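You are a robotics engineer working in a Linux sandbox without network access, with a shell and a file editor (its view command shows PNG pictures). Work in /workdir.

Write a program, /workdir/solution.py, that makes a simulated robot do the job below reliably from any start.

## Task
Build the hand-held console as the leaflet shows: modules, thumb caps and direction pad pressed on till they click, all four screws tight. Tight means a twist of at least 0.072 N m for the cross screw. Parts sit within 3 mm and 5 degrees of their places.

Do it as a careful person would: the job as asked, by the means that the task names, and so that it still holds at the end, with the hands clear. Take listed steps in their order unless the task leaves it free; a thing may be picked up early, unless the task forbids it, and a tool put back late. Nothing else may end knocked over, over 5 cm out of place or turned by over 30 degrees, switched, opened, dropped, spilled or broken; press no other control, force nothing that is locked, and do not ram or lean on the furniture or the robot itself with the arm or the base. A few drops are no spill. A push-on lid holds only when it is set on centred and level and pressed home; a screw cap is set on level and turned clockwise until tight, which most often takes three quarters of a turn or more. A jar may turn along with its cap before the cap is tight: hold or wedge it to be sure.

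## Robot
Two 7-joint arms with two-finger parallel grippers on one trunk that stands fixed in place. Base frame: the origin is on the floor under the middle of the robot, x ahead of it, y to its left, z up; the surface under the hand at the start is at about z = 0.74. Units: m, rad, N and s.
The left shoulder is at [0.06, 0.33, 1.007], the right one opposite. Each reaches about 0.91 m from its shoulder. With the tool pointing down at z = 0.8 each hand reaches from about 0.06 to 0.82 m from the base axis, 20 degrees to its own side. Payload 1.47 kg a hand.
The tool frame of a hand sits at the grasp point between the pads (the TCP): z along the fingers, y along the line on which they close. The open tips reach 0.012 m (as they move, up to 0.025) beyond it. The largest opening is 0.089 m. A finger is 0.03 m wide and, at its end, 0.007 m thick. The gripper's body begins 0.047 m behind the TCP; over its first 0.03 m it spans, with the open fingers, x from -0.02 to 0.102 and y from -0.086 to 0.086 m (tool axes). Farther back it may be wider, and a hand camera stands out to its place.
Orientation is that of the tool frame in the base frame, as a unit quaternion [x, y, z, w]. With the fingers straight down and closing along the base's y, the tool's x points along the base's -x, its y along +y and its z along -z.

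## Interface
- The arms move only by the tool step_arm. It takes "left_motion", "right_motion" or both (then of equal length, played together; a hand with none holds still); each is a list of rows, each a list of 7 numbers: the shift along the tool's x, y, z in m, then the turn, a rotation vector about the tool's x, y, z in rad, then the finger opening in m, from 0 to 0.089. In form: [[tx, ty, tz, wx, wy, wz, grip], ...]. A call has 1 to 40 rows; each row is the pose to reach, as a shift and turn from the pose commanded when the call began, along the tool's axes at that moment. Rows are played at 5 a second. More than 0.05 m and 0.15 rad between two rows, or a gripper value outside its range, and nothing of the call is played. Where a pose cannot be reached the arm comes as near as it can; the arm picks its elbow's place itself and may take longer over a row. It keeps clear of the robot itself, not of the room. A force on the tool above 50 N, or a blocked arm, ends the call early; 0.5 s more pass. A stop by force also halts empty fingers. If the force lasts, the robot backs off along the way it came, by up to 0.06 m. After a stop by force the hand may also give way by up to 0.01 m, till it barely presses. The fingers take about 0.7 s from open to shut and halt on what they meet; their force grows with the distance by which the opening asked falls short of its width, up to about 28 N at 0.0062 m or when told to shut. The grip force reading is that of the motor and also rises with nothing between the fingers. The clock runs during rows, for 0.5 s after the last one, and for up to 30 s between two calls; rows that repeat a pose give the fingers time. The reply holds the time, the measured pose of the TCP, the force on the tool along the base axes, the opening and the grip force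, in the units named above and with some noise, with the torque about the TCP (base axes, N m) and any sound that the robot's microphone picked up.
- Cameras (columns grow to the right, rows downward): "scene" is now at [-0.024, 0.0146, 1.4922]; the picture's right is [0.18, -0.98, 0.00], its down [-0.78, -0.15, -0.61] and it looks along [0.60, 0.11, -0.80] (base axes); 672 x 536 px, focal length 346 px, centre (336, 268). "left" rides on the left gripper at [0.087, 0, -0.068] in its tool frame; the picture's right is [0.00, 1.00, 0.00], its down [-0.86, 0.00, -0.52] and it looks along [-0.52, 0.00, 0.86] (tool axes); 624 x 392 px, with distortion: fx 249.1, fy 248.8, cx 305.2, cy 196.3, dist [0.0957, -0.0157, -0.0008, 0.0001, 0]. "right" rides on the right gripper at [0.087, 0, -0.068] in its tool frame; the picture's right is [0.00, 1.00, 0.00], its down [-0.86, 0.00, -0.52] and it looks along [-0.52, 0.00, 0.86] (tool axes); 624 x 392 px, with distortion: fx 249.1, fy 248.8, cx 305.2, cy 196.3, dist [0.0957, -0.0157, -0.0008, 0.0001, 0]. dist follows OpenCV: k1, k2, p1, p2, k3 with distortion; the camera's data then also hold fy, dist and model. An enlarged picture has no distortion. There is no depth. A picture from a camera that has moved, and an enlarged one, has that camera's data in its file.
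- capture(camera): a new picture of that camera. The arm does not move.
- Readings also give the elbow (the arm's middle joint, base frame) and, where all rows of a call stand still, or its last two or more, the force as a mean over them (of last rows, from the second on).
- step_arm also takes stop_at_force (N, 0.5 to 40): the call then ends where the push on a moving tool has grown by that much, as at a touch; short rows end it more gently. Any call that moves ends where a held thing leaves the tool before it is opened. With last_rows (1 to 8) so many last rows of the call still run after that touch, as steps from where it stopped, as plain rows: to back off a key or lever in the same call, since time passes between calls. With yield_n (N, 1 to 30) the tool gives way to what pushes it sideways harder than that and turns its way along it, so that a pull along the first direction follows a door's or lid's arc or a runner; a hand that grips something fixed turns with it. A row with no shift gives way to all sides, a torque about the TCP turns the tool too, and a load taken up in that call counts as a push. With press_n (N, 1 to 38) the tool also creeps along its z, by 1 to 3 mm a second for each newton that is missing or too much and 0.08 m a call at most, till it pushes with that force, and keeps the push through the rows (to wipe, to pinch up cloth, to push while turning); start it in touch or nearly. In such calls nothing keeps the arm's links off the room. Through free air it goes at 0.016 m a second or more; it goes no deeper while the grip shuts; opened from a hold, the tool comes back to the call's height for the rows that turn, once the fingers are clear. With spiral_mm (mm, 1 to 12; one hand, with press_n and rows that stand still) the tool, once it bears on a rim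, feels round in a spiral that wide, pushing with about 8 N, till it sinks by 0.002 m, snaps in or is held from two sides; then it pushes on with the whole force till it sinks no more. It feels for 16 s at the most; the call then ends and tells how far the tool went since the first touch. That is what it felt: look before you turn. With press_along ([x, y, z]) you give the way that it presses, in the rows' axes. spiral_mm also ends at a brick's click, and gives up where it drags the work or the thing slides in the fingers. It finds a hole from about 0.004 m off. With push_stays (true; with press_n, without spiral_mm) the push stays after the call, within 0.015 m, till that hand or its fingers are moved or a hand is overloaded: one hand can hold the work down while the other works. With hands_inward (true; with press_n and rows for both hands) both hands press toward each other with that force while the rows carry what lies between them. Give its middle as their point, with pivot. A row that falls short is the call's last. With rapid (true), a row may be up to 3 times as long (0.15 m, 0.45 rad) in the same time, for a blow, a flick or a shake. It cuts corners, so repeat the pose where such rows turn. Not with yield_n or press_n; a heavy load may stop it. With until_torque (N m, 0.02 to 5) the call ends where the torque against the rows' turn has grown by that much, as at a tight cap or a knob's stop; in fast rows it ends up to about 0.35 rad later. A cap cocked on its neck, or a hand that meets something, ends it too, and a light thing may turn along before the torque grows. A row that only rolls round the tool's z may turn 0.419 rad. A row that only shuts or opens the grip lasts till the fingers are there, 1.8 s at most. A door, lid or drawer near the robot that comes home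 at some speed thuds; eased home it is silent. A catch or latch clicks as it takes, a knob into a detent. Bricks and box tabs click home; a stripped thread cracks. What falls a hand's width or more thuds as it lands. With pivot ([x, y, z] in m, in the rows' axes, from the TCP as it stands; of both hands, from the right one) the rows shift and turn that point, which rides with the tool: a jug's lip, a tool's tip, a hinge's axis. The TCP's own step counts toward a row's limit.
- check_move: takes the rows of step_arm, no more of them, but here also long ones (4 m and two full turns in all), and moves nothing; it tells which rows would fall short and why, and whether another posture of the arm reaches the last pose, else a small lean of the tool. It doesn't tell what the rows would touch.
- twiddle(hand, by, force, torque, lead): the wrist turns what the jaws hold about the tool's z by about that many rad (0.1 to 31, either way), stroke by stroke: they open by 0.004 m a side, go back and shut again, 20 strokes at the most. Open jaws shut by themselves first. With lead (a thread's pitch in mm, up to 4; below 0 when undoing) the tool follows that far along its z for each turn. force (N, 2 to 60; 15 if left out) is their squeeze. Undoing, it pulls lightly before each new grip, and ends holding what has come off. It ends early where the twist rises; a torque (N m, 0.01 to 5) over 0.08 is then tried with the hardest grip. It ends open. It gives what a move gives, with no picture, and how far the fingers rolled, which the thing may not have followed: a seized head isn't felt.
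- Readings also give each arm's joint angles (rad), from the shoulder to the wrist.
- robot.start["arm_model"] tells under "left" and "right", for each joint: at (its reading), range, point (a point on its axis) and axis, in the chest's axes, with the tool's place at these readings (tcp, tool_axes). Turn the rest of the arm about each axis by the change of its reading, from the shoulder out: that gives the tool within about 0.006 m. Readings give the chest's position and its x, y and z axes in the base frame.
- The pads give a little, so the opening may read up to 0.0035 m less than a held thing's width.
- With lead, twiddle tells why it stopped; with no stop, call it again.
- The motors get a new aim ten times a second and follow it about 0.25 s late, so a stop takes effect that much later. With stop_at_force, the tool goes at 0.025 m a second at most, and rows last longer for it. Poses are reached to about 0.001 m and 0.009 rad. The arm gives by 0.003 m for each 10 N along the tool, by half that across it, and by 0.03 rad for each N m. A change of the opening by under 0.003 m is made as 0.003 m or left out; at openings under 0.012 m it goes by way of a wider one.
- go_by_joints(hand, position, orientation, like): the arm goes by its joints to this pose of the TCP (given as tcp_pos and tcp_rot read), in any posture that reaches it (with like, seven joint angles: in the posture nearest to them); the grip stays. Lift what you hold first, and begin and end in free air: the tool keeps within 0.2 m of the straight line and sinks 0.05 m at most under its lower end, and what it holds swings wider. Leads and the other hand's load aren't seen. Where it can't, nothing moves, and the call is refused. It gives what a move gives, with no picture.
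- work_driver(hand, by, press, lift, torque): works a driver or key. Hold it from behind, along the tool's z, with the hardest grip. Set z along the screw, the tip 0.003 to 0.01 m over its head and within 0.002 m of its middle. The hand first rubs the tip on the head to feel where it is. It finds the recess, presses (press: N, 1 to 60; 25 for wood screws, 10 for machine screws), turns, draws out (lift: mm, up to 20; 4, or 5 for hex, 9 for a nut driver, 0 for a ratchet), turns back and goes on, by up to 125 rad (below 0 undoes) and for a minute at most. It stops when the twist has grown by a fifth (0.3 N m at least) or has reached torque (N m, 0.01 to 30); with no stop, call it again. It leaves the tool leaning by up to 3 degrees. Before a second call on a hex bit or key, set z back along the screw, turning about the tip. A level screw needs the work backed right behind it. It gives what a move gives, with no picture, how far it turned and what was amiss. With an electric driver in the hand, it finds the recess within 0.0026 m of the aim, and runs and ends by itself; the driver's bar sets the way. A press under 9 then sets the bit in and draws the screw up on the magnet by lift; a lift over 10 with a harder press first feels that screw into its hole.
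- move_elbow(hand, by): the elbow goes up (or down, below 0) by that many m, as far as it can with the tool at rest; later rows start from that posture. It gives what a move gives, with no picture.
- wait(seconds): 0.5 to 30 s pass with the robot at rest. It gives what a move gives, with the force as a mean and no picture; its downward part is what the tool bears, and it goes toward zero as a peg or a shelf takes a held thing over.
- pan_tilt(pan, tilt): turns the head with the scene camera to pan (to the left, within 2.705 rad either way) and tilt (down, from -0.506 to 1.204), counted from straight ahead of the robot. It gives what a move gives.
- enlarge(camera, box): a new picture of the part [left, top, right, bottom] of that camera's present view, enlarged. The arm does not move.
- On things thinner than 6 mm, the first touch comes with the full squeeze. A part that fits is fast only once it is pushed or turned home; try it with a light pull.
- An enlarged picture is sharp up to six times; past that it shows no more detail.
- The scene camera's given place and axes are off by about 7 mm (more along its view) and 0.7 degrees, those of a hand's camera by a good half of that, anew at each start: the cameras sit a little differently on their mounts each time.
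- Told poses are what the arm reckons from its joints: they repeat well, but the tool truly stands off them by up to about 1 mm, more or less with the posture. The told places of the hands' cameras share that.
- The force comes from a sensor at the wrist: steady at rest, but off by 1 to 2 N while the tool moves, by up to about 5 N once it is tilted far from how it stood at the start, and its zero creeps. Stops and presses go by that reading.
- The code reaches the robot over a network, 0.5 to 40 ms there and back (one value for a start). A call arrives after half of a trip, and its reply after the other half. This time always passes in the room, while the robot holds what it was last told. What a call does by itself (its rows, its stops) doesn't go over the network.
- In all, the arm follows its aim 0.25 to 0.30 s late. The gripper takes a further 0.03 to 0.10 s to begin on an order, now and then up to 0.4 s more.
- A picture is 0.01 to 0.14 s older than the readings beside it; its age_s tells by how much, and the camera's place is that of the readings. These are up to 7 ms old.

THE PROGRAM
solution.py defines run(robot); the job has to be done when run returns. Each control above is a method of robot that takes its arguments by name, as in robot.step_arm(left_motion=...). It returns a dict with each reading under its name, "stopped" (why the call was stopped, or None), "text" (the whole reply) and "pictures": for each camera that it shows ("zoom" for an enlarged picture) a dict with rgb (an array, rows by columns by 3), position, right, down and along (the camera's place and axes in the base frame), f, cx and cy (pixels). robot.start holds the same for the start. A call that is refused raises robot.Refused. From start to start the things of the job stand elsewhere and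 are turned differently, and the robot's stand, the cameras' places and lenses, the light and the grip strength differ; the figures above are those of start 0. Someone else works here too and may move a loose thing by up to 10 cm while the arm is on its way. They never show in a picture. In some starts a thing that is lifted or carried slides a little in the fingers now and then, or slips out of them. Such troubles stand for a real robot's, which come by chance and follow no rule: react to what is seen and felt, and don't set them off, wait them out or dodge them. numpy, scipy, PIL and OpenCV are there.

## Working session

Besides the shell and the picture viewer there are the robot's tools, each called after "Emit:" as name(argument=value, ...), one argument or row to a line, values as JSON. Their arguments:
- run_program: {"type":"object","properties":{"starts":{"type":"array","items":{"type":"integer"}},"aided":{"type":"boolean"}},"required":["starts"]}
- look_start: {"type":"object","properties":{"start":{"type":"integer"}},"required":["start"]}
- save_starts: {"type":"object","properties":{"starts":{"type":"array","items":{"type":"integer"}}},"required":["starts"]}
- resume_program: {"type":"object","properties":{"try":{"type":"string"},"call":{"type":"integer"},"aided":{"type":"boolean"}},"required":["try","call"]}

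Start 0 reads:
time: 0.0
left_tcp_pos: [0.4099, 0.215, 1.0558]
left_tcp_rot: [0.0, 1.0, 0.0, 0.0]
left_force: [0.0, 0.0, 0.0]
left_moment: [0.0, 0.0, 0.0]
left_grip_width: 0.0889
left_grasp_force: 0.0
left_joint angles: [0.653, -0.394, -0.276, 2.157, -0.106, 1.365, -2.724]
left_elbow: [0.0159, 0.3809, 1.2969]
right_tcp_pos: [0.4463, -0.1198, 1.0096]
right_tcp_rot: [-0.002, 1.0, -0.001, 0.001]
right_force: [0.0, 0.0, 0.0]
right_moment: [0.0, 0.0, 0.0]
right_grip_width: 0.0889
right_grasp_force: 0.1
right_joint angles: [0.7, -0.126, -0.19, 2.054, -0.028, 1.211, -2.625]
right_elbow: [0.077, -0.3279, 1.304]
chest position: [0.0, 0.0, 1.0071]
chest axes: [[1.0, -0.0002, 0.0], [0.0002, 1.0, 0.0], [0.0, 0.0, 1.0]]
head pan, tilt: [0.185, 0.92]
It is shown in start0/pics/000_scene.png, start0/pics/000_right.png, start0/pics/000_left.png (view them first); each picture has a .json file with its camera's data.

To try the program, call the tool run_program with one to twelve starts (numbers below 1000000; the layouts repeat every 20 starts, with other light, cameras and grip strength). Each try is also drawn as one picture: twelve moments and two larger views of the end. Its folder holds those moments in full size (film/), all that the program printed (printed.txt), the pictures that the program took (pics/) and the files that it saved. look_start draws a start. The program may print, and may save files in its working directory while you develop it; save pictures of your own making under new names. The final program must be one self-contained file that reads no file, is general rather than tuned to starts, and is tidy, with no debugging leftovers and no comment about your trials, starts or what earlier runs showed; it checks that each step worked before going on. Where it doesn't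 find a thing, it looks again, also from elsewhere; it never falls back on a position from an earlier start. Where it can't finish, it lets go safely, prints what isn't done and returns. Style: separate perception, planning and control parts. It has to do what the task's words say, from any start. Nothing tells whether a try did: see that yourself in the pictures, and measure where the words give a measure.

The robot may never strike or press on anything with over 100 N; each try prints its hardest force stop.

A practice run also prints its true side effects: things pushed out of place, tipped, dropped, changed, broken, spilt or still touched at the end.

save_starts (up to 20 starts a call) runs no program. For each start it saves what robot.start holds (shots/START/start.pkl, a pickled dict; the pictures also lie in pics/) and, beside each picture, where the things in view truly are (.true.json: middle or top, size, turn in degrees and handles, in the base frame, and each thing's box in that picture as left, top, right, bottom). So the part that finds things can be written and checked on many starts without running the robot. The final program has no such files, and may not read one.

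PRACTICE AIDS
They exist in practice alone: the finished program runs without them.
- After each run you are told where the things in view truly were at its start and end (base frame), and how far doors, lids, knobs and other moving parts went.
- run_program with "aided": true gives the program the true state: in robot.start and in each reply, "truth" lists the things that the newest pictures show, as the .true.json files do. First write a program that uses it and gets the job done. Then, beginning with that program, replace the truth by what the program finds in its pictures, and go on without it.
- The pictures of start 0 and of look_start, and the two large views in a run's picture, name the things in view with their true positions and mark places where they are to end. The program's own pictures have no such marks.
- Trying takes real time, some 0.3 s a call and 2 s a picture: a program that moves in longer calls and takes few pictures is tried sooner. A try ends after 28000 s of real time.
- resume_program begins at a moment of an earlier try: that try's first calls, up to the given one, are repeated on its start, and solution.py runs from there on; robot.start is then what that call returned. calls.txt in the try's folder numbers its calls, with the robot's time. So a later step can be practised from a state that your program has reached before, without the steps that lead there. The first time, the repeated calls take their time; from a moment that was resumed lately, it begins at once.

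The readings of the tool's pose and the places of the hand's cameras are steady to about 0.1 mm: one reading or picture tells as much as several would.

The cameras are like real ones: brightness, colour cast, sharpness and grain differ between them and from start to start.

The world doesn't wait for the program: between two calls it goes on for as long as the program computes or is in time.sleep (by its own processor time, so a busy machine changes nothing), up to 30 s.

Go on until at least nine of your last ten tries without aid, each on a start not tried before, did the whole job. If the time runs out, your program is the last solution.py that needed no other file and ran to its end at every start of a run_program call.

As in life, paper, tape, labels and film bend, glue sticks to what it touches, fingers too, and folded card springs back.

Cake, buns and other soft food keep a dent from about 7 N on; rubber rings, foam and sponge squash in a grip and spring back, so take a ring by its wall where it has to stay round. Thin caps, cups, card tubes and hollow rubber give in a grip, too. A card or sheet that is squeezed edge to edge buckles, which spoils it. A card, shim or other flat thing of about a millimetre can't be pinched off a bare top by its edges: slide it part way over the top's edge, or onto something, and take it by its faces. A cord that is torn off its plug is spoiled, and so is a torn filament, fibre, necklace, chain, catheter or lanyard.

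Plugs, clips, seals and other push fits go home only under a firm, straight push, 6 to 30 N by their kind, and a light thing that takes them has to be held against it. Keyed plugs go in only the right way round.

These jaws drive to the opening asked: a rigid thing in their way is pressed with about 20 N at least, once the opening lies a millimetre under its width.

```bash
cd /workdir; ls -laR . | head -50; nproc; free -g; python3 -c "import numpy, scipy, cv2, PIL; print(numpy.__version__, scipy.__version__, cv2.__version__)"; cat start0/pics/*.json
```

```text
.:
total 16
drwxr-xr-x  4 agent agent 4096 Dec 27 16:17 .
drwxr-xr-x 22 root  root  4096 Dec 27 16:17 ..
drwxr-xr-x  2 agent agent 4096 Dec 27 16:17 pics
drwxr-xr-x  3 agent agent 4096 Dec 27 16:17 start0

./pics:
total 8
drwxr-xr-x 2 agent agent 4096 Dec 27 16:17 .
drwxr-xr-x 4 agent agent 4096 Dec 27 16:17 ..

./start0:
total 12
drwxr-xr-x 3 agent agent 4096 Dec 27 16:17 .
drwxr-xr-x 4 agent agent 4096 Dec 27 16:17 ..
drwxr-xr-x 2 agent agent 4096 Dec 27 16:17 pics

./start0/pics:
total 1100
drwxr-xr-x 2 agent agent   4096 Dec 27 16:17 .
drwxr-xr-x 3 agent agent   4096 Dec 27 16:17 ..
-rw-r--r-- 1 agent agent    271 Jan  1  1970 000_left.json
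-rw-r--r-- 1 agent agent 300028 Jan  1  1970 000_left.png
-rw-r--r-- 1 agent agent    276 Jan  1  1970 000_right.json
-rw-r--r-- 1 agent agent 356816 Jan  1  1970 000_right.png
-rw-r--r-- 1 agent agent    194 Jan  1  1970 000_scene.json
-rw-r--r-- 1 agent agent 438704 Jan  1  1970 000_scene.png
2
               total        used        free      shared  buff/cache   available
Mem:               3           0           3           0           0           3
Swap:              0           0           0
2.3.5 1.16.1 4.12.0
{"position": [0.324, 0.2147, 1.1238], "right": [0.0009, 1.0, 0.0], "down": [0.8557, -0.0008, 0.5175], "along": [0.5175, -0.0005, -0.8557], "f": 249.1, "cx": 305.2, "cy": 196.3, "fy": 248.8, "dist": [0.0957, -0.0157, -0.0008, 0.0001, 0], "model": "radial", "age_s": 0.049}{"position": [0.3592, -0.1209, 1.0764], "right": [-0.0031, 1.0, -0.0003], "down": [0.8552, 0.0028, 0.5183], "along": [0.5183, 0.0013, -0.8552], "f": 249.1, "cx": 305.2, "cy": 196.3, "fy": 248.8, "dist": [0.0957, -0.0157, -0.0008, 0.0001, 0], "model": "radial", "age_s": 0.045}{"position": [-0.024, 0.0146, 1.4922], "right": [0.1837, -0.983, 0.0], "down": [-0.7815, -0.146, -0.6066], "along": [0.5963, 0.1114, -0.795], "f": 346.3, "cx": 336.0, "cy": 268.0, "age_s": 0.05}
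```

View /workdir/start0/pics/000_scene.png

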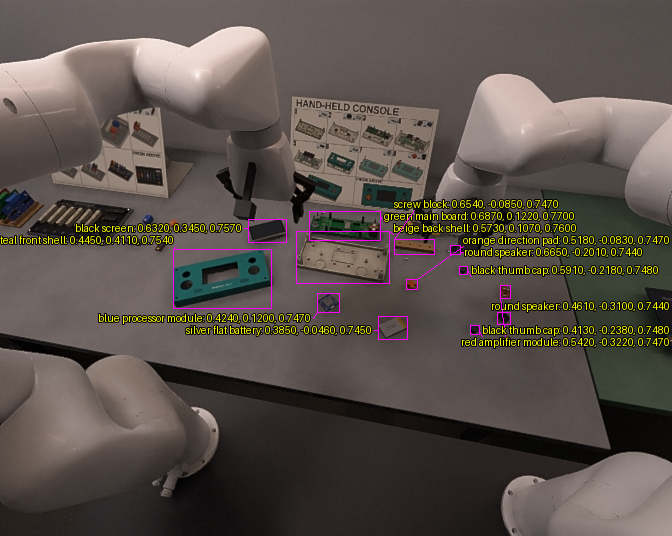

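View /workdir/start0/pics/000_right.png

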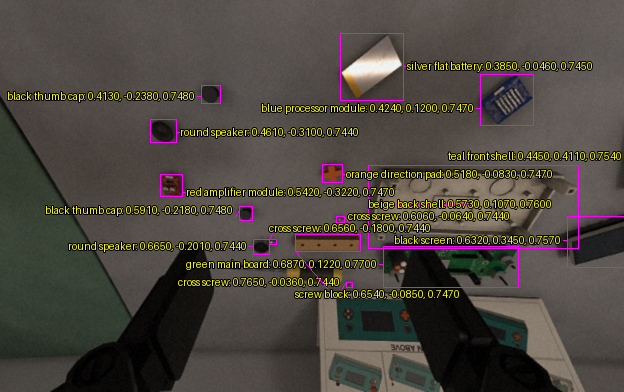

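View /workdir/start0/pics/000_left.png

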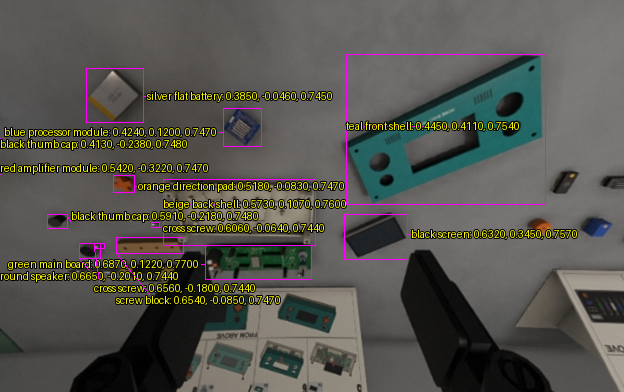

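Emit:
save_starts(
  starts=[0,1,2,3,4,5,6,7,8,9,10,11,12,13,14,15,16,17,18,19],
)

```text
shots/0: start.pkl, pics/000_scene.true.json, pics/000_right.true.json, pics/000_left.true.json
shots/1: start.pkl, pics/000_scene.true.json, pics/000_right.true.json, pics/000_left.true.json
shots/2: start.pkl, pics/000_scene.true.json, pics/000_right.true.json, pics/000_left.true.json
shots/3: start.pkl, pics/000_scene.true.json, pics/000_right.true.json, pics/000_left.true.json
shots/4: start.pkl, pics/000_scene.true.json, pics/000_right.true.json, pics/000_left.true.json
shots/5: start.pkl, pics/000_scene.true.json, pics/000_right.true.json, pics/000_left.true.json
shots/6: start.pkl, pics/000_scene.true.json, pics/000_right.true.json, pics/000_left.true.json
shots/7: start.pkl, pics/000_scene.true.json, pics/000_right.true.json, pics/000_left.true.json
shots/8: start.pkl, pics/000_scene.true.json, pics/000_right.true.json, pics/000_left.true.json
shots/9: start.pkl, pics/000_scene.true.json, pics/000_right.true.json, pics/000_left.true.json
shots/10: start.pkl, pics/000_scene.true.json, pics/000_right.true.json, pics/000_left.true.json
shots/11: start.pkl, pics/000_scene.true.json, pics/000_right.true.json, pics/000_left.true.json
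shots/12: start.pkl, pics/000_scene.true.json, pics/000_right.true.json, pics/000_left.true.json
shots/13: start.pkl, pics/000_scene.true.json, pics/000_right.true.json, pics/000_left.true.json
shots/14: start.pkl, pics/000_scene.true.json, pics/000_right.true.json, pics/000_left.true.json
shots/15: start.pkl, pics/000_scene.true.json, pics/000_right.true.json, pics/000_left.true.json
shots/16: start.pkl, pics/000_scene.true.json, pics/000_right.true.json, pics/000_left.true.json
shots/17: start.pkl, pics/000_scene.true.json, pics/000_right.true.json, pics/000_left.true.json
shots/18: start.pkl, pics/000_scene.true.json, pics/000_right.true.json, pics/000_left.true.json
shots/19: start.pkl, pics/000_scene.true.json, pics/000_right.true.json, pics/000_left.true.json
```

```bash
cd /workdir; ls shots shots/0 shots/0/pics; cat shots/0/pics/000_scene.true.json; python3 -c "
import pickle
d=pickle.load(open('shots/0/start.pkl','rb'))
for k,v in d.items():
    if k=='pictures': print({c:list(p.keys()) for c,p in v.items()})
    else: print(k, repr(v)[:2500])
"
```

```text
shots:
0
1
10
11
12
13
14
15
16
17
18
19
2
3
4
5
6
7
8
9

shots/0:
pics
start.pkl

shots/0/pics:
000_left.json
000_left.png
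000_left.true.json
000_right.json
000_right.png
000_right.true.json
000_scene.json
000_scene.png
000_scene.true.json
{"time_s": 0.0, "things": [{"name": "beige back shell", "centre": [0.573, 0.107, 0.76], "size": [0.24, 0.11, 0.04], "yaw": -92.0, "tilt": 0, "foot_top_z": [0.74, 0.78], "box": [296, 231, 389, 283]}, {"name": "silver flat battery", "centre": [0.385, -0.046, 0.745], "size": [0.06, 0.036, 0.009], "yaw": 127.0, "tilt": 0, "foot_top_z": [0.74, 0.749], "box": [378, 316, 407, 339]}, {"name": "green main board", "centre": [0.687, 0.122, 0.77], "size": [0.204, 0.064, 0.033], "yaw": -90.0, "tilt": 0, "foot_top_z": [0.754, 0.787], "box": [309, 211, 380, 240]}, {"name": "black screen", "centre": [0.632, 0.345, 0.757], "size": [0.1, 0.058, 0.006], "yaw": -59.0, "tilt": 0, "foot_top_z": [0.754, 0.76], "box": [248, 219, 286, 242]}, {"name": "teal front shell", "centre": [0.445, 0.411, 0.754], "size": [0.24, 0.11, 0.029], "yaw": -63.0, "tilt": 0, "foot_top_z": [0.74, 0.769], "box": [173, 249, 271, 308]}, {"name": "round speaker", "centre": [0.665, -0.201, 0.744], "size": [0.028, 0.028, 0.009], "yaw": 134.0, "tilt": 0, "foot_top_z": [0.74, 0.749], "box": [450, 245, 460, 254]}, {"name": "round speaker", "centre": [0.461, -0.31, 0.744], "size": [0.028, 0.028, 0.009], "yaw": 36.0, "tilt": 0, "foot_top_z": [0.74, 0.749], "box": [497, 312, 510, 324]}, {"name": "blue processor module", "centre": [0.424, 0.12, 0.747], "size": [0.04, 0.04, 0.015], "yaw": -41.0, "tilt": 0, "foot_top_z": [0.74, 0.755], "box": [317, 293, 339, 312]}, {"name": "red amplifier module", "centre": [0.542, -0.322, 0.747], "size": [0.024, 0.034, 0.015], "yaw": -96.0, "tilt": 0, "foot_top_z": [0.74, 0.755], "box": [500, 285, 510, 298]}, {"name": "black thumb cap", "centre": [0.591, -0.218, 0.748], "size": [0.019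, 0.019, 0.016], "yaw": -160.0, "tilt": 0, "foot_top_z": [0.74, 0.756], "box": [459, 266, 467, 274]}, {"name": "black thumb cap", "centre": [0.413, -0.238, 0.748], "size": [0.019, 0.019, 0.016], "yaw": -40.0, "tilt": 0, "foot_top_z": [0.74, 0.756], "box": [470, 325, 479, 334]}, {"name": "orange direction pad", "centre": [0.518, -0.083, 0.747], "size": [0.027, 0.027, 0.014], "yaw": 12.0, "tilt": 0, "foot_top_z": [0.74, 0.754], "box": [406, 279, 417, 289]}, {"name": "cross screw", "centre": [0.656, -0.18, 0.744], "size": [0.009, 0.009, 0.012], "yaw": 110.0, "tilt": 72, "foot_top_z": [0.736, 0.751]}, {"name": "cross screw", "centre": [0.765, -0.036, 0.744], "size": [0.009, 0.009, 0.012], "yaw": -73.0, "tilt": 71, "foot_top_z": [0.737, 0.75]}, {"name": "cross screw", "centre": [0.606, -0.064, 0.744], "size": [0.009, 0.009, 0.012], "yaw": 72.0, "tilt": 71, "foot_top_z": [0.737, 0.75]}, {"name": "screw block", "centre": [0.654, -0.085, 0.747], "size": [0.11, 0.024, 0.014], "yaw": -90.0, "tilt": 0, "foot_top_z": [0.74, 0.754], "box": [394, 239, 434, 254]}]}stopped None
text 'time: 0.0\nleft_tcp_pos: [0.4099, 0.215, 1.0558]\nleft_tcp_rot: [0.0, 1.0, 0.0, 0.0]\nleft_force: [0.0, 0.0, 0.0]\nleft_moment: [0.0, 0.0, 0.0]\nleft_grip_width: 0.0889\nleft_grasp_force: 0.0\nleft_joint angles: [0.653, -0.394, -0.276, 2.157, -0.106, 1.365, -2.724]\nleft_elbow: [0.0159, 0.3809, 1.2969]\nright_tcp_pos: [0.4463, -0.1198, 1.0096]\nright_tcp_rot: [-0.002, 1.0, -0.001, 0.001]\nright_force: [0.0, 0.0, 0.0]\nright_moment: [0.0, 0.0, 0.0]\nright_grip_width: 0.0889\nright_grasp_force: 0.1\nright_joint angles: [0.7, -0.126, -0.19, 2.054, -0.028, 1.211, -2.625]\nright_elbow: [0.077, -0.3279, 1.304]\nchest position: [0.0, 0.0, 1.0071]\nchest axes: [[1.0, -0.0002, 0.0], [0.0002, 1.0, 0.0], [0.0, 0.0, 1.0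]]\nhead pan, tilt: [0.185, 0.92]'
time 0.0
left_tcp_pos [0.4099, 0.215, 1.0558]
left_tcp_rot [0.0, 1.0, 0.0, 0.0]
left_force [0.0, 0.0, 0.0]
left_moment [0.0, 0.0, 0.0]
left_grip_width 0.0889
left_grasp_force 0.0
left_joint angles [0.653, -0.394, -0.276, 2.157, -0.106, 1.365, -2.724]
left_elbow [0.0159, 0.3809, 1.2969]
right_tcp_pos [0.4463, -0.1198, 1.0096]
right_tcp_rot [-0.002, 1.0, -0.001, 0.001]
right_force [0.0, 0.0, 0.0]
right_moment [0.0, 0.0, 0.0]
right_grip_width 0.0889
right_grasp_force 0.1
right_joint angles [0.7, -0.126, -0.19, 2.054, -0.028, 1.211, -2.625]
right_elbow [0.077, -0.3279, 1.304]
chest position [0.0, 0.0, 1.0071]
chest axes [[1.0, -0.0002, 0.0], [0.0002, 1.0, 0.0], [0.0, 0.0, 1.0]]
head pan, tilt [0.185, 0.92]
{'scene': ['position', 'right', 'down', 'along', 'f', 'cx', 'cy', 'age_s', 'rgb'], 'right': ['position', 'right', 'down', 'along', 'f', 'cx', 'cy', 'fy', 'dist', 'model', 'age_s', 'rgb'], 'left': ['position', 'right', 'down', 'along', 'f', 'cx', 'cy', 'fy', 'dist', 'model', 'age_s', 'rgb']}
arm_model {'left': {'at': [0.65206, -0.39479, -0.27541, 2.1581, -0.10629, 1.36537, -2.72359], 'range': [[-3.05433, 3.05433], [-2.02458, 2.05949], [-3.05433, 3.05433], [-0.05236, 3.15905], [-3.05433, 3.05433], [-1.65806, 3.10669], [-3.05433, 3.05433]], 'point': [[0.06, 0.33, 0.0], [0.06, 0.33, 0.0], [-0.0296, 0.3984, 0.2705], [0.0161, 0.3814, 0.2899], [0.3402, 0.2463, 0.2957], [0.3402, 0.2463, 0.2957], [0.4097, 0.2153, 0.1987]], 'axis': [[0.0, 0.0, -1.0], [0.6068, 0.7949, 0.0], [0.3058, -0.2334, -0.9231], [0.3844, 0.9172, -0.1046], [-0.8945, 0.3981, 0.2033], [0.4064, 0.9137, -0.0007], [-0.0003, 0.0008, 1.0]], 'slides': [False, False, False, False, False, False, False], 'tcp': [0.4097, 0.2152, 0.0489], 'tool_axes': [[-1.0, 0.0005, -0.0003], [0.0005, 1.0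, -0.0008], [0.0003, -0.0008, -1.0]]}, 'right': {'at': [0.6997, -0.12654, -0.18989, 2.0539, -0.0274, 1.21143, -2.6241], 'range': [[-3.05433, 3.05433], [-2.02458, 2.05949], [-3.05433, 3.05433], [-0.05236, 3.15905], [-3.05433, 3.05433], [-1.65806, 3.10669], [-3.05433, 3.05433]], 'point': [[0.06, -0.33, 0.0], [0.06, -0.33, 0.0], [0.0317, -0.3538, 0.2907], [0.0772, -0.3284, 0.2972], [0.3801, -0.1572, 0.2494], [0.3801, -0.1572, 0.2494], [0.4461, -0.1195, 0.1525]], 'axis': [[0.0, 0.0, 1.0], [-0.644, 0.765, 0.0], [-0.0965, -0.0812, 0.992], [-0.4893, 0.8718, 0.0238], [0.8124, 0.4655, -0.3511], [-0.4978, 0.8673, -0.0018], [0.0013, -0.0013, -1.0]], 'slides': [False, False, False, False, False, False, False], 'tcp': [0.4463, -0.1197, 0.0027], 'tool_axes': [[-1.0, -0.0036, -0.0013], [-0.0036, 1.0, -0.0013], [0.0013, -0.0013, -1.0]]}}
```

```bash
cd /workdir; cat > solution.py <<'E'
import numpy as np
from PIL import Image
def run(robot):
    for i,b in enumerate([[285,90,445,218],[285,92,365,156],[360,100,440,164],[285,140,365,204],[355,148,435,212]]):
        r=robot.enlarge(camera="scene",box=b)
        print({k:(v.shape if k=='rgb' else v) for k,v in r['pictures']['zoom'].items()})
        print(r['text'])
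E
python3 - <<'E'
import json,glob,collections
for s in range(20):
    T={}
    for c in ['scene','left','right']:
        for t in json.load(open(f'shots/{s}/pics/000_{c}.true.json'))['things']:
            T[(t['name'],tuple(t['centre']))]=t
    if s<4:
        print('---',s)
        for k,t in sorted(T.items()): print(t['name'],t['centre'],t['size'],t['yaw'],t['tilt'],{a:b for a,b in t.items() if a not in('name','centre','size','yaw','tilt','box','foot_top_z')})
    else: print(s,dict(collections.Counter(k[0] for k in T)))
E
```

```text
--- 0
beige back shell [0.573, 0.107, 0.76] [0.24, 0.11, 0.04] -92.0 0 {}
black screen [0.632, 0.345, 0.757] [0.1, 0.058, 0.006] -59.0 0 {}
black thumb cap [0.413, -0.238, 0.748] [0.019, 0.019, 0.016] -40.0 0 {}
black thumb cap [0.591, -0.218, 0.748] [0.019, 0.019, 0.016] -160.0 0 {}
blue processor module [0.424, 0.12, 0.747] [0.04, 0.04, 0.015] -41.0 0 {}
cross screw [0.606, -0.064, 0.744] [0.009, 0.009, 0.012] 72.0 71 {}
cross screw [0.656, -0.18, 0.744] [0.009, 0.009, 0.012] 110.0 72 {}
cross screw [0.765, -0.036, 0.744] [0.009, 0.009, 0.012] -73.0 71 {}
green main board [0.687, 0.122, 0.77] [0.204, 0.064, 0.033] -90.0 0 {}
orange direction pad [0.518, -0.083, 0.747] [0.027, 0.027, 0.014] 12.0 0 {}
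red amplifier module [0.542, -0.322, 0.747] [0.024, 0.034, 0.015] -96.0 0 {}
round speaker [0.461, -0.31, 0.744] [0.028, 0.028, 0.009] 36.0 0 {}
round speaker [0.665, -0.201, 0.744] [0.028, 0.028, 0.009] 134.0 0 {}
screw block [0.654, -0.085, 0.747] [0.11, 0.024, 0.014] -90.0 0 {}
silver flat battery [0.385, -0.046, 0.745] [0.06, 0.036, 0.009] 127.0 0 {}
teal front shell [0.445, 0.411, 0.754] [0.24, 0.11, 0.029] -63.0 0 {}
--- 1
beige back shell [0.572, 0.199, 0.76] [0.24, 0.11, 0.04] -85.0 0 {}
black screen [0.715, 0.398, 0.757] [0.1, 0.058, 0.006] -88.0 0 {}
black thumb cap [0.297, -0.178, 0.748] [0.019, 0.019, 0.016] -53.0 0 {}
black thumb cap [0.576, -0.038, 0.748] [0.019, 0.019, 0.016] 74.0 0 {}
blue processor module [0.406, 0.185, 0.747] [0.04, 0.04, 0.015] -146.0 0 {}
cross screw [0.48, -0.227, 0.744] [0.009, 0.009, 0.012] -100.0 71 {}
cross screw [0.529, 0.033, 0.744] [0.009, 0.009, 0.012] -155.0 71 {}
cross screw [0.551, -0.082, 0.744] [0.009, 0.009, 0.012] -97.0 72 {}
cross screw [0.637, -0.329, 0.744] [0.009, 0.009, 0.012] -132.0 71 {}
green main board [0.699, 0.168, 0.77] [0.204, 0.064, 0.033] -96.0 0 {}
orange direction pad [0.659, -0.207, 0.747] [0.027, 0.027, 0.014] 99.0 0 {}
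red amplifier module [0.395, -0.17, 0.747] [0.024, 0.034, 0.015] 154.0 0 {}
round speaker [0.502, -0.144, 0.744] [0.028, 0.028, 0.009] 49.0 0 {}
round speaker [0.596, -0.274, 0.744] [0.028, 0.028, 0.009] 82.0 0 {}
silver flat battery [0.568, -0.144, 0.745] [0.06, 0.036, 0.009] -102.0 0 {}
teal front shell [0.604, 0.471, 0.754] [0.24, 0.11, 0.029] 90.0 0 {}
--- 2
beige back shell [0.42, 0.087, 0.76] [0.24, 0.11, 0.04] -23.0 0 {}
black screen [0.681, 0.26, 0.757] [0.1, 0.058, 0.006] -90.0 0 {}
black thumb cap [0.525, -0.371, 0.748] [0.019, 0.019, 0.016] -161.0 0 {}
black thumb cap [0.62, -0.034, 0.748] [0.019, 0.019, 0.016] 156.0 0 {}
blue processor module [0.527, -0.264, 0.747] [0.04, 0.04, 0.015] 144.0 0 {}
cross screw [0.482, -0.2, 0.744] [0.009, 0.009, 0.012] 9.0 71 {}
cross screw [0.6, 0.158, 0.744] [0.009, 0.009, 0.012] 68.0 71 {}
cross screw [0.603, -0.321, 0.744] [0.009, 0.009, 0.012] -145.0 71 {}
cross screw [0.705, -0.066, 0.744] [0.009, 0.009, 0.012] 133.0 71 {}
green main board [0.694, 0.071, 0.77] [0.204, 0.064, 0.033] -90.0 0 {}
orange direction pad [0.425, -0.182, 0.747] [0.027, 0.027, 0.014] 126.0 0 {}
red amplifier module [0.627, 0.047, 0.747] [0.024, 0.034, 0.015] 80.0 0 {}
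round speaker [0.437, -0.086, 0.744] [0.028, 0.028, 0.009] -67.0 0 {}
round speaker [0.515, -0.103, 0.744] [0.028, 0.028, 0.009] 67.0 0 {}
silver flat battery [0.636, -0.401, 0.745] [0.06, 0.036, 0.009] 118.0 0 {}
teal front shell [0.496, 0.369, 0.754] [0.24, 0.11, 0.029] -47.0 0 {}
--- 3
beige back shell [0.391, 0.192, 0.76] [0.24, 0.11, 0.04] 84.0 0 {}
black screen [0.703, 0.338, 0.757] [0.1, 0.058, 0.006] -86.0 0 {}
black thumb cap [0.609, 0.002, 0.748] [0.019, 0.019, 0.016] 169.0 0 {}
black thumb cap [0.704, 0.053, 0.748] [0.019, 0.019, 0.016] 92.0 0 {}
blue processor module [0.509, -0.097, 0.747] [0.04, 0.04, 0.015] 99.0 0 {}
cross screw [0.391, -0.133, 0.744] [0.009, 0.009, 0.012] -172.0 71 {}
cross screw [0.439, -0.089, 0.744] [0.009, 0.009, 0.012] -147.0 71 {}
cross screw [0.573, 0.0, 0.744] [0.009, 0.009, 0.012] -159.0 71 {}
cross screw [0.73, 0.256, 0.744] [0.009, 0.009, 0.012] -138.0 71 {}
green main board [0.58, 0.138, 0.756] [0.204, 0.064, 0.033] 64.0 0 {}
orange direction pad [0.633, -0.247, 0.747] [0.027, 0.027, 0.014] -165.0 0 {}
red amplifier module [0.617, -0.168, 0.747] [0.024, 0.034, 0.015] 76.0 0 {}
round speaker [0.469, 0.009, 0.744] [0.028, 0.028, 0.009] -176.0 0 {}
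round speaker [0.576, -0.253, 0.744] [0.028, 0.028, 0.009] -24.0 0 {}
silver flat battery [0.395, 0.001, 0.745] [0.06, 0.036, 0.009] 30.0 0 {}
teal front shell [0.62, 0.541, 0.754] [0.24, 0.11, 0.029] -22.0 0 {}
4 {'beige back shell': 1, 'silver flat battery': 1, 'green main board': 1, 'black screen': 1, 'teal front shell': 1, 'round speaker': 2, 'blue processor module': 1, 'red amplifier module': 1, 'black thumb cap': 2, 'orange direction pad': 1, 'cross screw': 4}
5 {'beige back shell': 1, 'silver flat battery': 1, 'green main board': 1, 'black screen': 1, 'teal front shell': 1, 'round speaker': 2, 'blue processor module': 1, 'red amplifier module': 1, 'black thumb cap': 2, 'orange direction pad': 1, 'cross screw': 4}
6 {'beige back shell': 1, 'silver flat battery': 1, 'green main board': 1, 'black screen': 1, 'teal front shell': 1, 'round speaker': 2, 'blue processor module': 1, 'red amplifier module': 1, 'black thumb cap': 2, 'orange direction pad': 1, 'cross screw': 4}
7 {'beige back shell': 1, 'silver flat battery': 1, 'green main board': 1, 'black screen': 1, 'teal front shell': 1, 'round speaker': 2, 'blue processor module': 1, 'red amplifier module': 1, 'black thumb cap': 2, 'orange direction pad': 1, 'cross screw': 4}
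8 {'beige back shell': 1, 'silver flat battery': 1, 'green main board': 1, 'black screen': 1, 'teal front shell': 1, 'round speaker': 2, 'blue processor module': 1, 'red amplifier module': 1, 'black thumb cap': 2, 'orange direction pad': 1, 'cross screw': 4}
9 {'beige back shell': 1, 'silver flat battery': 1, 'green main board': 1, 'black screen': 1, 'teal front shell': 1, 'round speaker': 2, 'blue processor module': 1, 'red amplifier module': 1, 'black thumb cap': 2, 'orange direction pad': 1, 'cross screw': 4}
10 {'beige back shell': 1, 'silver flat battery': 1, 'green main board': 1, 'black screen': 1, 'teal front shell': 1, 'round speaker': 2, 'blue processor module': 1, 'red amplifier module': 1, 'black thumb cap': 2, 'orange direction pad': 1, 'cross screw': 4}
11 {'beige back shell': 1, 'silver flat battery': 1, 'green main board': 1, 'black screen': 1, 'teal front shell': 1, 'round speaker': 2, 'blue processor module': 1, 'red amplifier module': 1, 'black thumb cap': 2, 'orange direction pad': 1, 'cross screw': 4}
12 {'beige back shell': 1, 'silver flat battery': 1, 'green main board': 1, 'black screen': 1, 'teal front shell': 1, 'round speaker': 2, 'blue processor module': 1, 'red amplifier module': 1, 'black thumb cap': 2, 'orange direction pad': 1, 'cross screw': 4}
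13 {'beige back shell': 1, 'silver flat battery': 1, 'green main board': 1, 'black screen': 1, 'teal front shell': 1, 'round speaker': 2, 'blue processor module': 1, 'red amplifier module': 1, 'black thumb cap': 2, 'orange direction pad': 1, 'cross screw': 4}
14 {'beige back shell': 1, 'silver flat battery': 1, 'green main board': 1, 'black screen': 1, 'teal front shell': 1, 'round speaker': 2, 'blue processor module': 1, 'red amplifier module': 1, 'black thumb cap': 2, 'orange direction pad': 1, 'cross screw': 4}
15 {'beige back shell': 1, 'silver flat battery': 1, 'green main board': 1, 'black screen': 1, 'teal front shell': 1, 'round speaker': 2, 'blue processor module': 1, 'red amplifier module': 1, 'black thumb cap': 2, 'orange direction pad': 1, 'cross screw': 4}
16 {'beige back shell': 1, 'silver flat battery': 1, 'green main board': 1, 'black screen': 1, 'teal front shell': 1, 'round speaker': 2, 'blue processor module': 1, 'red amplifier module': 1, 'black thumb cap': 2, 'orange direction pad': 1, 'cross screw': 4}
17 {'beige back shell': 1, 'silver flat battery': 1, 'green main board': 1, 'black screen': 1, 'teal front shell': 1, 'round speaker': 2, 'blue processor module': 1, 'red amplifier module': 1, 'black thumb cap': 2, 'orange direction pad': 1, 'cross screw': 4}
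18 {'beige back shell': 1, 'silver flat battery': 1, 'green main board': 1, 'black screen': 1, 'teal front shell': 1, 'round speaker': 2, 'blue processor module': 1, 'red amplifier module': 1, 'black thumb cap': 2, 'orange direction pad': 1, 'cross screw': 4}
19 {'beige back shell': 1, 'silver flat battery': 1, 'green main board': 1, 'black screen': 1, 'teal front shell': 1, 'round speaker': 2, 'blue processor module': 1, 'red amplifier module': 1, 'black thumb cap': 2, 'orange direction pad': 1, 'cross screw': 4}
```

Emit:
run_program(
  starts=[0],
)

```text
start 0: the program ran to its end; ended at 0 s after 5 calls; force stops 0; side effects: none; picture: runs/002_start0/film.png
truly, at the start (base frame, m): beige back shell middle [0.573, 0.107, 0.76], turned -92.0 degrees; silver flat battery middle [0.385, -0.046, 0.745], turned 127.0 degrees; green main board middle [0.687, 0.122, 0.77], turned -90.0 degrees; black screen middle [0.632, 0.345, 0.757], turned -59.0 degrees; teal front shell middle [0.445, 0.411, 0.754], turned -63.0 degrees; round speaker middle [0.665, -0.201, 0.744], turned 134.0 degrees; round speaker middle [0.461, -0.31, 0.744], turned 36.0 degrees; blue processor module middle [0.424, 0.12, 0.747], turned -41.0 degrees; red amplifier module middle [0.542, -0.322, 0.747], turned -96.0 degrees; black thumb cap middle [0.591, -0.218, 0.748], turned -160.0 degrees; black thumb cap middle [0.413, -0.238, 0.748], turned -40.0 degrees; orange direction pad middle [0.518, -0.083, 0.747], turned 12.0 degrees; cross screw middle [0.656, -0.18, 0.744], turned 110.0 degrees; cross screw middle [0.765, -0.036, 0.744], turned -73.0 degrees; cross screw middle [0.606, -0.064, 0.744], turned 72.0 degrees; screw block middle [0.654, -0.085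, 0.747], turned -90.0 degrees
truly, at the end (base frame, m): beige back shell middle [0.573, 0.107, 0.76], turned -92.0 degrees; silver flat battery middle [0.385, -0.046, 0.745], turned 127.0 degrees; green main board middle [0.687, 0.122, 0.77], turned -90.0 degrees; black screen middle [0.632, 0.345, 0.757], turned -59.0 degrees; teal front shell middle [0.445, 0.411, 0.754], turned -63.0 degrees; round speaker middle [0.665, -0.201, 0.744], turned 134.0 degrees; round speaker middle [0.461, -0.31, 0.744], turned 36.0 degrees; blue processor module middle [0.424, 0.12, 0.747], turned -41.0 degrees; red amplifier module middle [0.542, -0.322, 0.747], turned -96.0 degrees; black thumb cap middle [0.591, -0.218, 0.748], turned -160.0 degrees; black thumb cap middle [0.413, -0.238, 0.748], turned -40.0 degrees; orange direction pad middle [0.518, -0.083, 0.747], turned 12.0 degrees; cross screw middle [0.656, -0.18, 0.744], turned 110.0 degrees; cross screw middle [0.765, -0.036, 0.744], turned -73.0 degrees; cross screw middle [0.606, -0.064, 0.744], turned 72.0 degrees; screw block middle [0.654, -0.085, 0.747], turned -90.0 degrees
{'position': array([-0.024 ,  0.0146,  1.4922]), 'right': array([ 0.1838, -0.983 ,  0.    ]), 'down': array([-0.7814, -0.1461, -0.6066]), 'along': array([ 0.5963,  0.1115, -0.795 ]), 'f': 1450.1, 'cx': 214.6, 'cy': 745.4, 'age_s': 0.023, 'rgb': (536, 672, 3)}
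4.19 times; it has an f, cx and cy of its own
{'position': array([-0.024 ,  0.0146,  1.4922]), 'right': array([ 0.1839, -0.9829,  0.    ]), 'down': array([-0.7814, -0.1462, -0.6066]), 'along': array([ 0.5963,  0.1116, -0.795 ]), 'f': 2900.3, 'cx': 428.1, 'cy': 1474.0, 'age_s': 0.02, 'rgb': (536, 672, 3)}
8.38 times; it has an f, cx and cy of its own
{'position': array([-0.024 ,  0.0146,  1.4922]), 'right': array([ 0.1839, -0.9829,  0.    ]), 'down': array([-0.7814, -0.1462, -0.6066]), 'along': array([ 0.5963,  0.1116, -0.795 ]), 'f': 2900.3, 'cx': -200.0, 'cy': 1407.0, 'age_s': 0.05, 'rgb': (536, 672, 3)}
8.38 times; it has an f, cx and cy of its own
{'position': array([-0.024 ,  0.0146,  1.4922]), 'right': array([ 0.1839, -0.9829,  0.    ]), 'down': array([-0.7814, -0.1462, -0.6066]), 'along': array([ 0.5963,  0.1116, -0.795 ]), 'f': 2900.3, 'cx': 428.1, 'cy': 1072.0, 'age_s': 0.047, 'rgb': (536, 672, 3)}
8.38 times; it has an f, cx and cy of its own
{'position': array([-0.024 ,  0.0146,  1.4922]), 'right': array([ 0.1839, -0.9829,  0.    ]), 'down': array([-0.7814, -0.1462, -0.6066]), 'along': array([ 0.5963,  0.1116, -0.795 ]), 'f': 2900.3, 'cx': -158.1, 'cy': 1005.0, 'age_s': 0.044, 'rgb': (536, 672, 3)}
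8.38 times; it has an f, cx and cy of its own
```

```bash
cd /workdir; ls runs/002_start0 runs/002_start0/*/; python3 -c "
from PIL import Image
import glob
f=sorted(glob.glob('runs/002_start0/pics/*zoom*.png'));print(f)
im=Image.new('RGB',(1344,1072))
for i,p in enumerate(f[1:5]): im.paste(Image.open(p),((i%2)*672,(i//2)*536))
im.save('pics/leaf.png')"
```

```text
runs/002_start0:
calls.txt
film
film.png
pics
printed.txt
solution.py

runs/002_start0/film/:
00_0s.png
01_0s.png
02_0s.png
03_0s.png
04_0s.png
05_0s.png
06_0s.png
07_0s.png
08_0s.png
09_0s.png
10_0s.png
11_0s.png

runs/002_start0/pics/:
000_left.json
000_left.png
000_right.json
000_right.png
000_scene.json
000_scene.png
001_zoom.json
001_zoom.png
002_zoom.json
002_zoom.png
003_zoom.json
003_zoom.png
004_zoom.json
004_zoom.png
005_zoom.json
005_zoom.png
['runs/002_start0/pics/001_zoom.png', 'runs/002_start0/pics/002_zoom.png', 'runs/002_start0/pics/003_zoom.png', 'runs/002_start0/pics/004_zoom.png', 'runs/002_start0/pics/005_zoom.png']
```

View /workdir/pics/leaf.png

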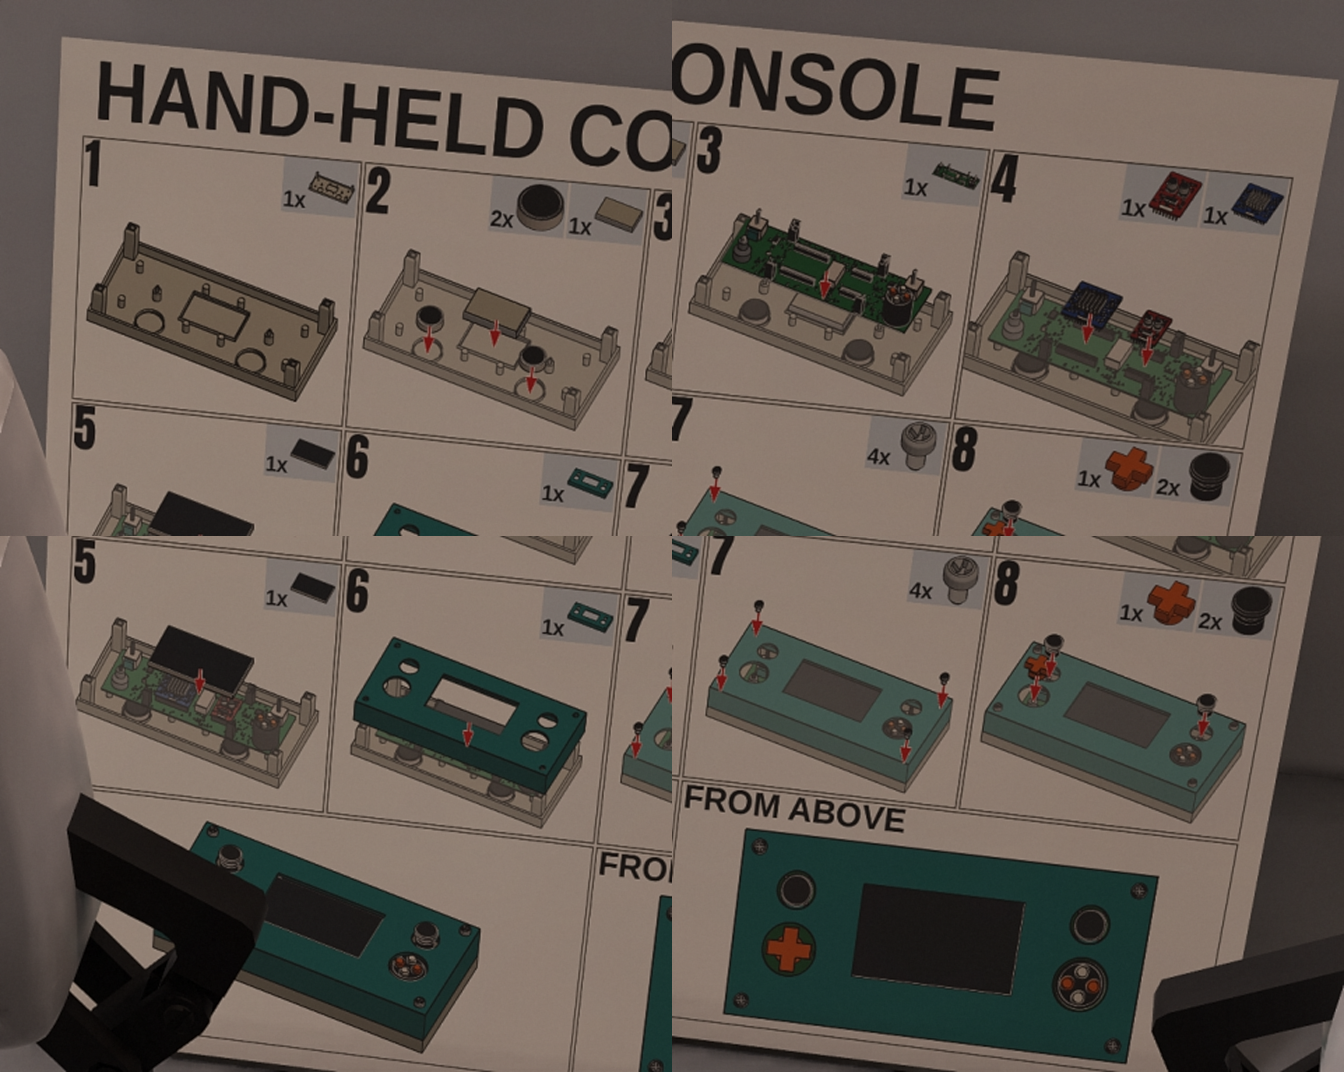

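```bash
cd /workdir; python3 -c "
from PIL import Image
import glob
im=Image.new('RGB',(672*3,300*4))
for i in range(12): im.paste(Image.open(f'shots/{i}/pics/000_scene.png').crop((0,100,672,400)),((i%3)*672,(i//3)*300))
im.save('pics/m.png')"
python3 - <<'E'
import pickle,json,numpy as np
np.set_printoptions(precision=3,suppress=True,linewidth=200)
for s in range(20):
    d=pickle.load(open(f'shots/{s}/start.pkl','rb'))
    T={}
    for c in ['scene','left','right']:
        for t in json.load(open(f'shots/{s}/pics/000_{c}.true.json'))['things']:
            T[t['name']]=t
    f=lambda n:(T[n]['centre'],T[n]['yaw']) if n in T else None
    print(s,'back',f('beige back shell'),'brd',f('green main board'),'scr',f('black screen'),'front',f('teal front shell'),[n for n in T if 'block' in n or 'driver' in n])
E
```

```text
0 back ([0.573, 0.107, 0.76], -92.0) brd ([0.687, 0.122, 0.77], -90.0) scr ([0.632, 0.345, 0.757], -59.0) front ([0.445, 0.411, 0.754], -63.0) ['screw block']
1 back ([0.572, 0.199, 0.76], -85.0) brd ([0.699, 0.168, 0.77], -96.0) scr ([0.715, 0.398, 0.757], -88.0) front ([0.604, 0.471, 0.754], 90.0) []
2 back ([0.42, 0.087, 0.76], -23.0) brd ([0.694, 0.071, 0.77], -90.0) scr ([0.681, 0.26, 0.757], -90.0) front ([0.496, 0.369, 0.754], -47.0) []
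3 back ([0.391, 0.192, 0.76], 84.0) brd ([0.58, 0.138, 0.756], 64.0) scr ([0.703, 0.338, 0.757], -86.0) front ([0.62, 0.541, 0.754], -22.0) []
4 back ([0.39, 0.203, 0.76], -158.0) brd ([0.649, 0.249, 0.766], 180.0) scr ([0.707, 0.383, 0.757], -85.0) front ([0.531, 0.496, 0.754], 130.0) []
5 back ([0.629, -0.032, 0.76], -85.0) brd ([0.419, -0.087, 0.765], 94.0) scr ([0.751, 0.196, 0.757], -82.0) front ([0.516, 0.317, 0.754], -94.0) []
6 back ([0.566, 0.094, 0.76], -95.0) brd ([0.682, 0.063, 0.77], -91.0) scr ([0.734, 0.286, 0.757], -83.0) front ([0.534, 0.415, 0.754], -140.0) []
7 back ([0.611, 0.173, 0.76], -85.0) brd ([0.761, 0.142, 0.768], 79.0) scr ([0.773, 0.403, 0.757], -93.0) front ([0.53, 0.492, 0.754], 100.0) []
8 back ([0.566, 0.117, 0.76], 97.0) brd ([0.699, 0.09, 0.77], -100.0) scr ([0.697, 0.279, 0.757], -69.0) front ([0.538, 0.416, 0.754], 68.0) []
9 back ([0.451, 0.111, 0.76], -23.0) brd ([0.735, 0.077, 0.77], -71.0) scr ([0.728, 0.27, 0.757], -94.0) front ([0.492, 0.353, 0.754], 180.0) []
10 back ([0.564, 0.065, 0.76], -90.0) brd ([0.416, 0.12, 0.756], -76.0) scr ([0.685, 0.266, 0.757], -67.0) front ([0.696, 0.426, 0.754], 13.0) []
11 back ([0.581, 0.092, 0.76], -87.0) brd ([0.699, 0.065, 0.77], -90.0) scr ([0.715, 0.299, 0.757], -100.0) front ([0.539, 0.328, 0.754], -174.0) []
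12 back ([0.571, 0.073, 0.76], -82.0) brd ([0.714, 0.068, 0.77], 91.0) scr ([0.69, 0.293, 0.757], -59.0) front ([0.541, 0.357, 0.754], -81.0) []
13 back ([0.614, 0.165, 0.76], -90.0) brd ([0.75, 0.169, 0.77], 79.0) scr ([0.707, 0.435, 0.757], -91.0) front ([0.5, 0.457, 0.754], -108.0) []
14 back ([0.564, 0.065, 0.76], -90.0) brd ([0.703, 0.05, 0.77], -84.0) scr ([0.725, 0.267, 0.757], -91.0) front ([0.402, 0.365, 0.754], 15.0) []
15 back ([0.475, 0.231, 0.76], 178.0) brd ([0.699, 0.104, 0.768], -105.0) scr ([0.713, 0.302, 0.757], -98.0) front ([0.423, 0.401, 0.754], -174.0) []
16 back ([0.628, -0.042, 0.76], -93.0) brd ([0.753, -0.006, 0.77], -87.0) scr ([0.744, 0.199, 0.757], -100.0) front ([0.567, 0.262, 0.754], -134.0) []
17 back ([0.576, 0.028, 0.76], -88.0) brd ([0.753, -0.008, 0.77], 83.0) scr ([0.718, 0.22, 0.757], -88.0) front ([0.59, 0.326, 0.754], -96.0) []
18 back ([0.678, 0.112, 0.76], -90.0) brd ([0.809, 0.086, 0.771], 84.0) scr ([0.743, 0.317, 0.757], -95.0) front ([0.511, 0.415, 0.754], 74.0) []
19 back ([0.56, 0.169, 0.76], -24.0) brd ([0.749, 0.176, 0.77], -93.0) scr ([0.742, 0.361, 0.757], -85.0) front ([0.544, 0.416, 0.754], 59.0) []
```

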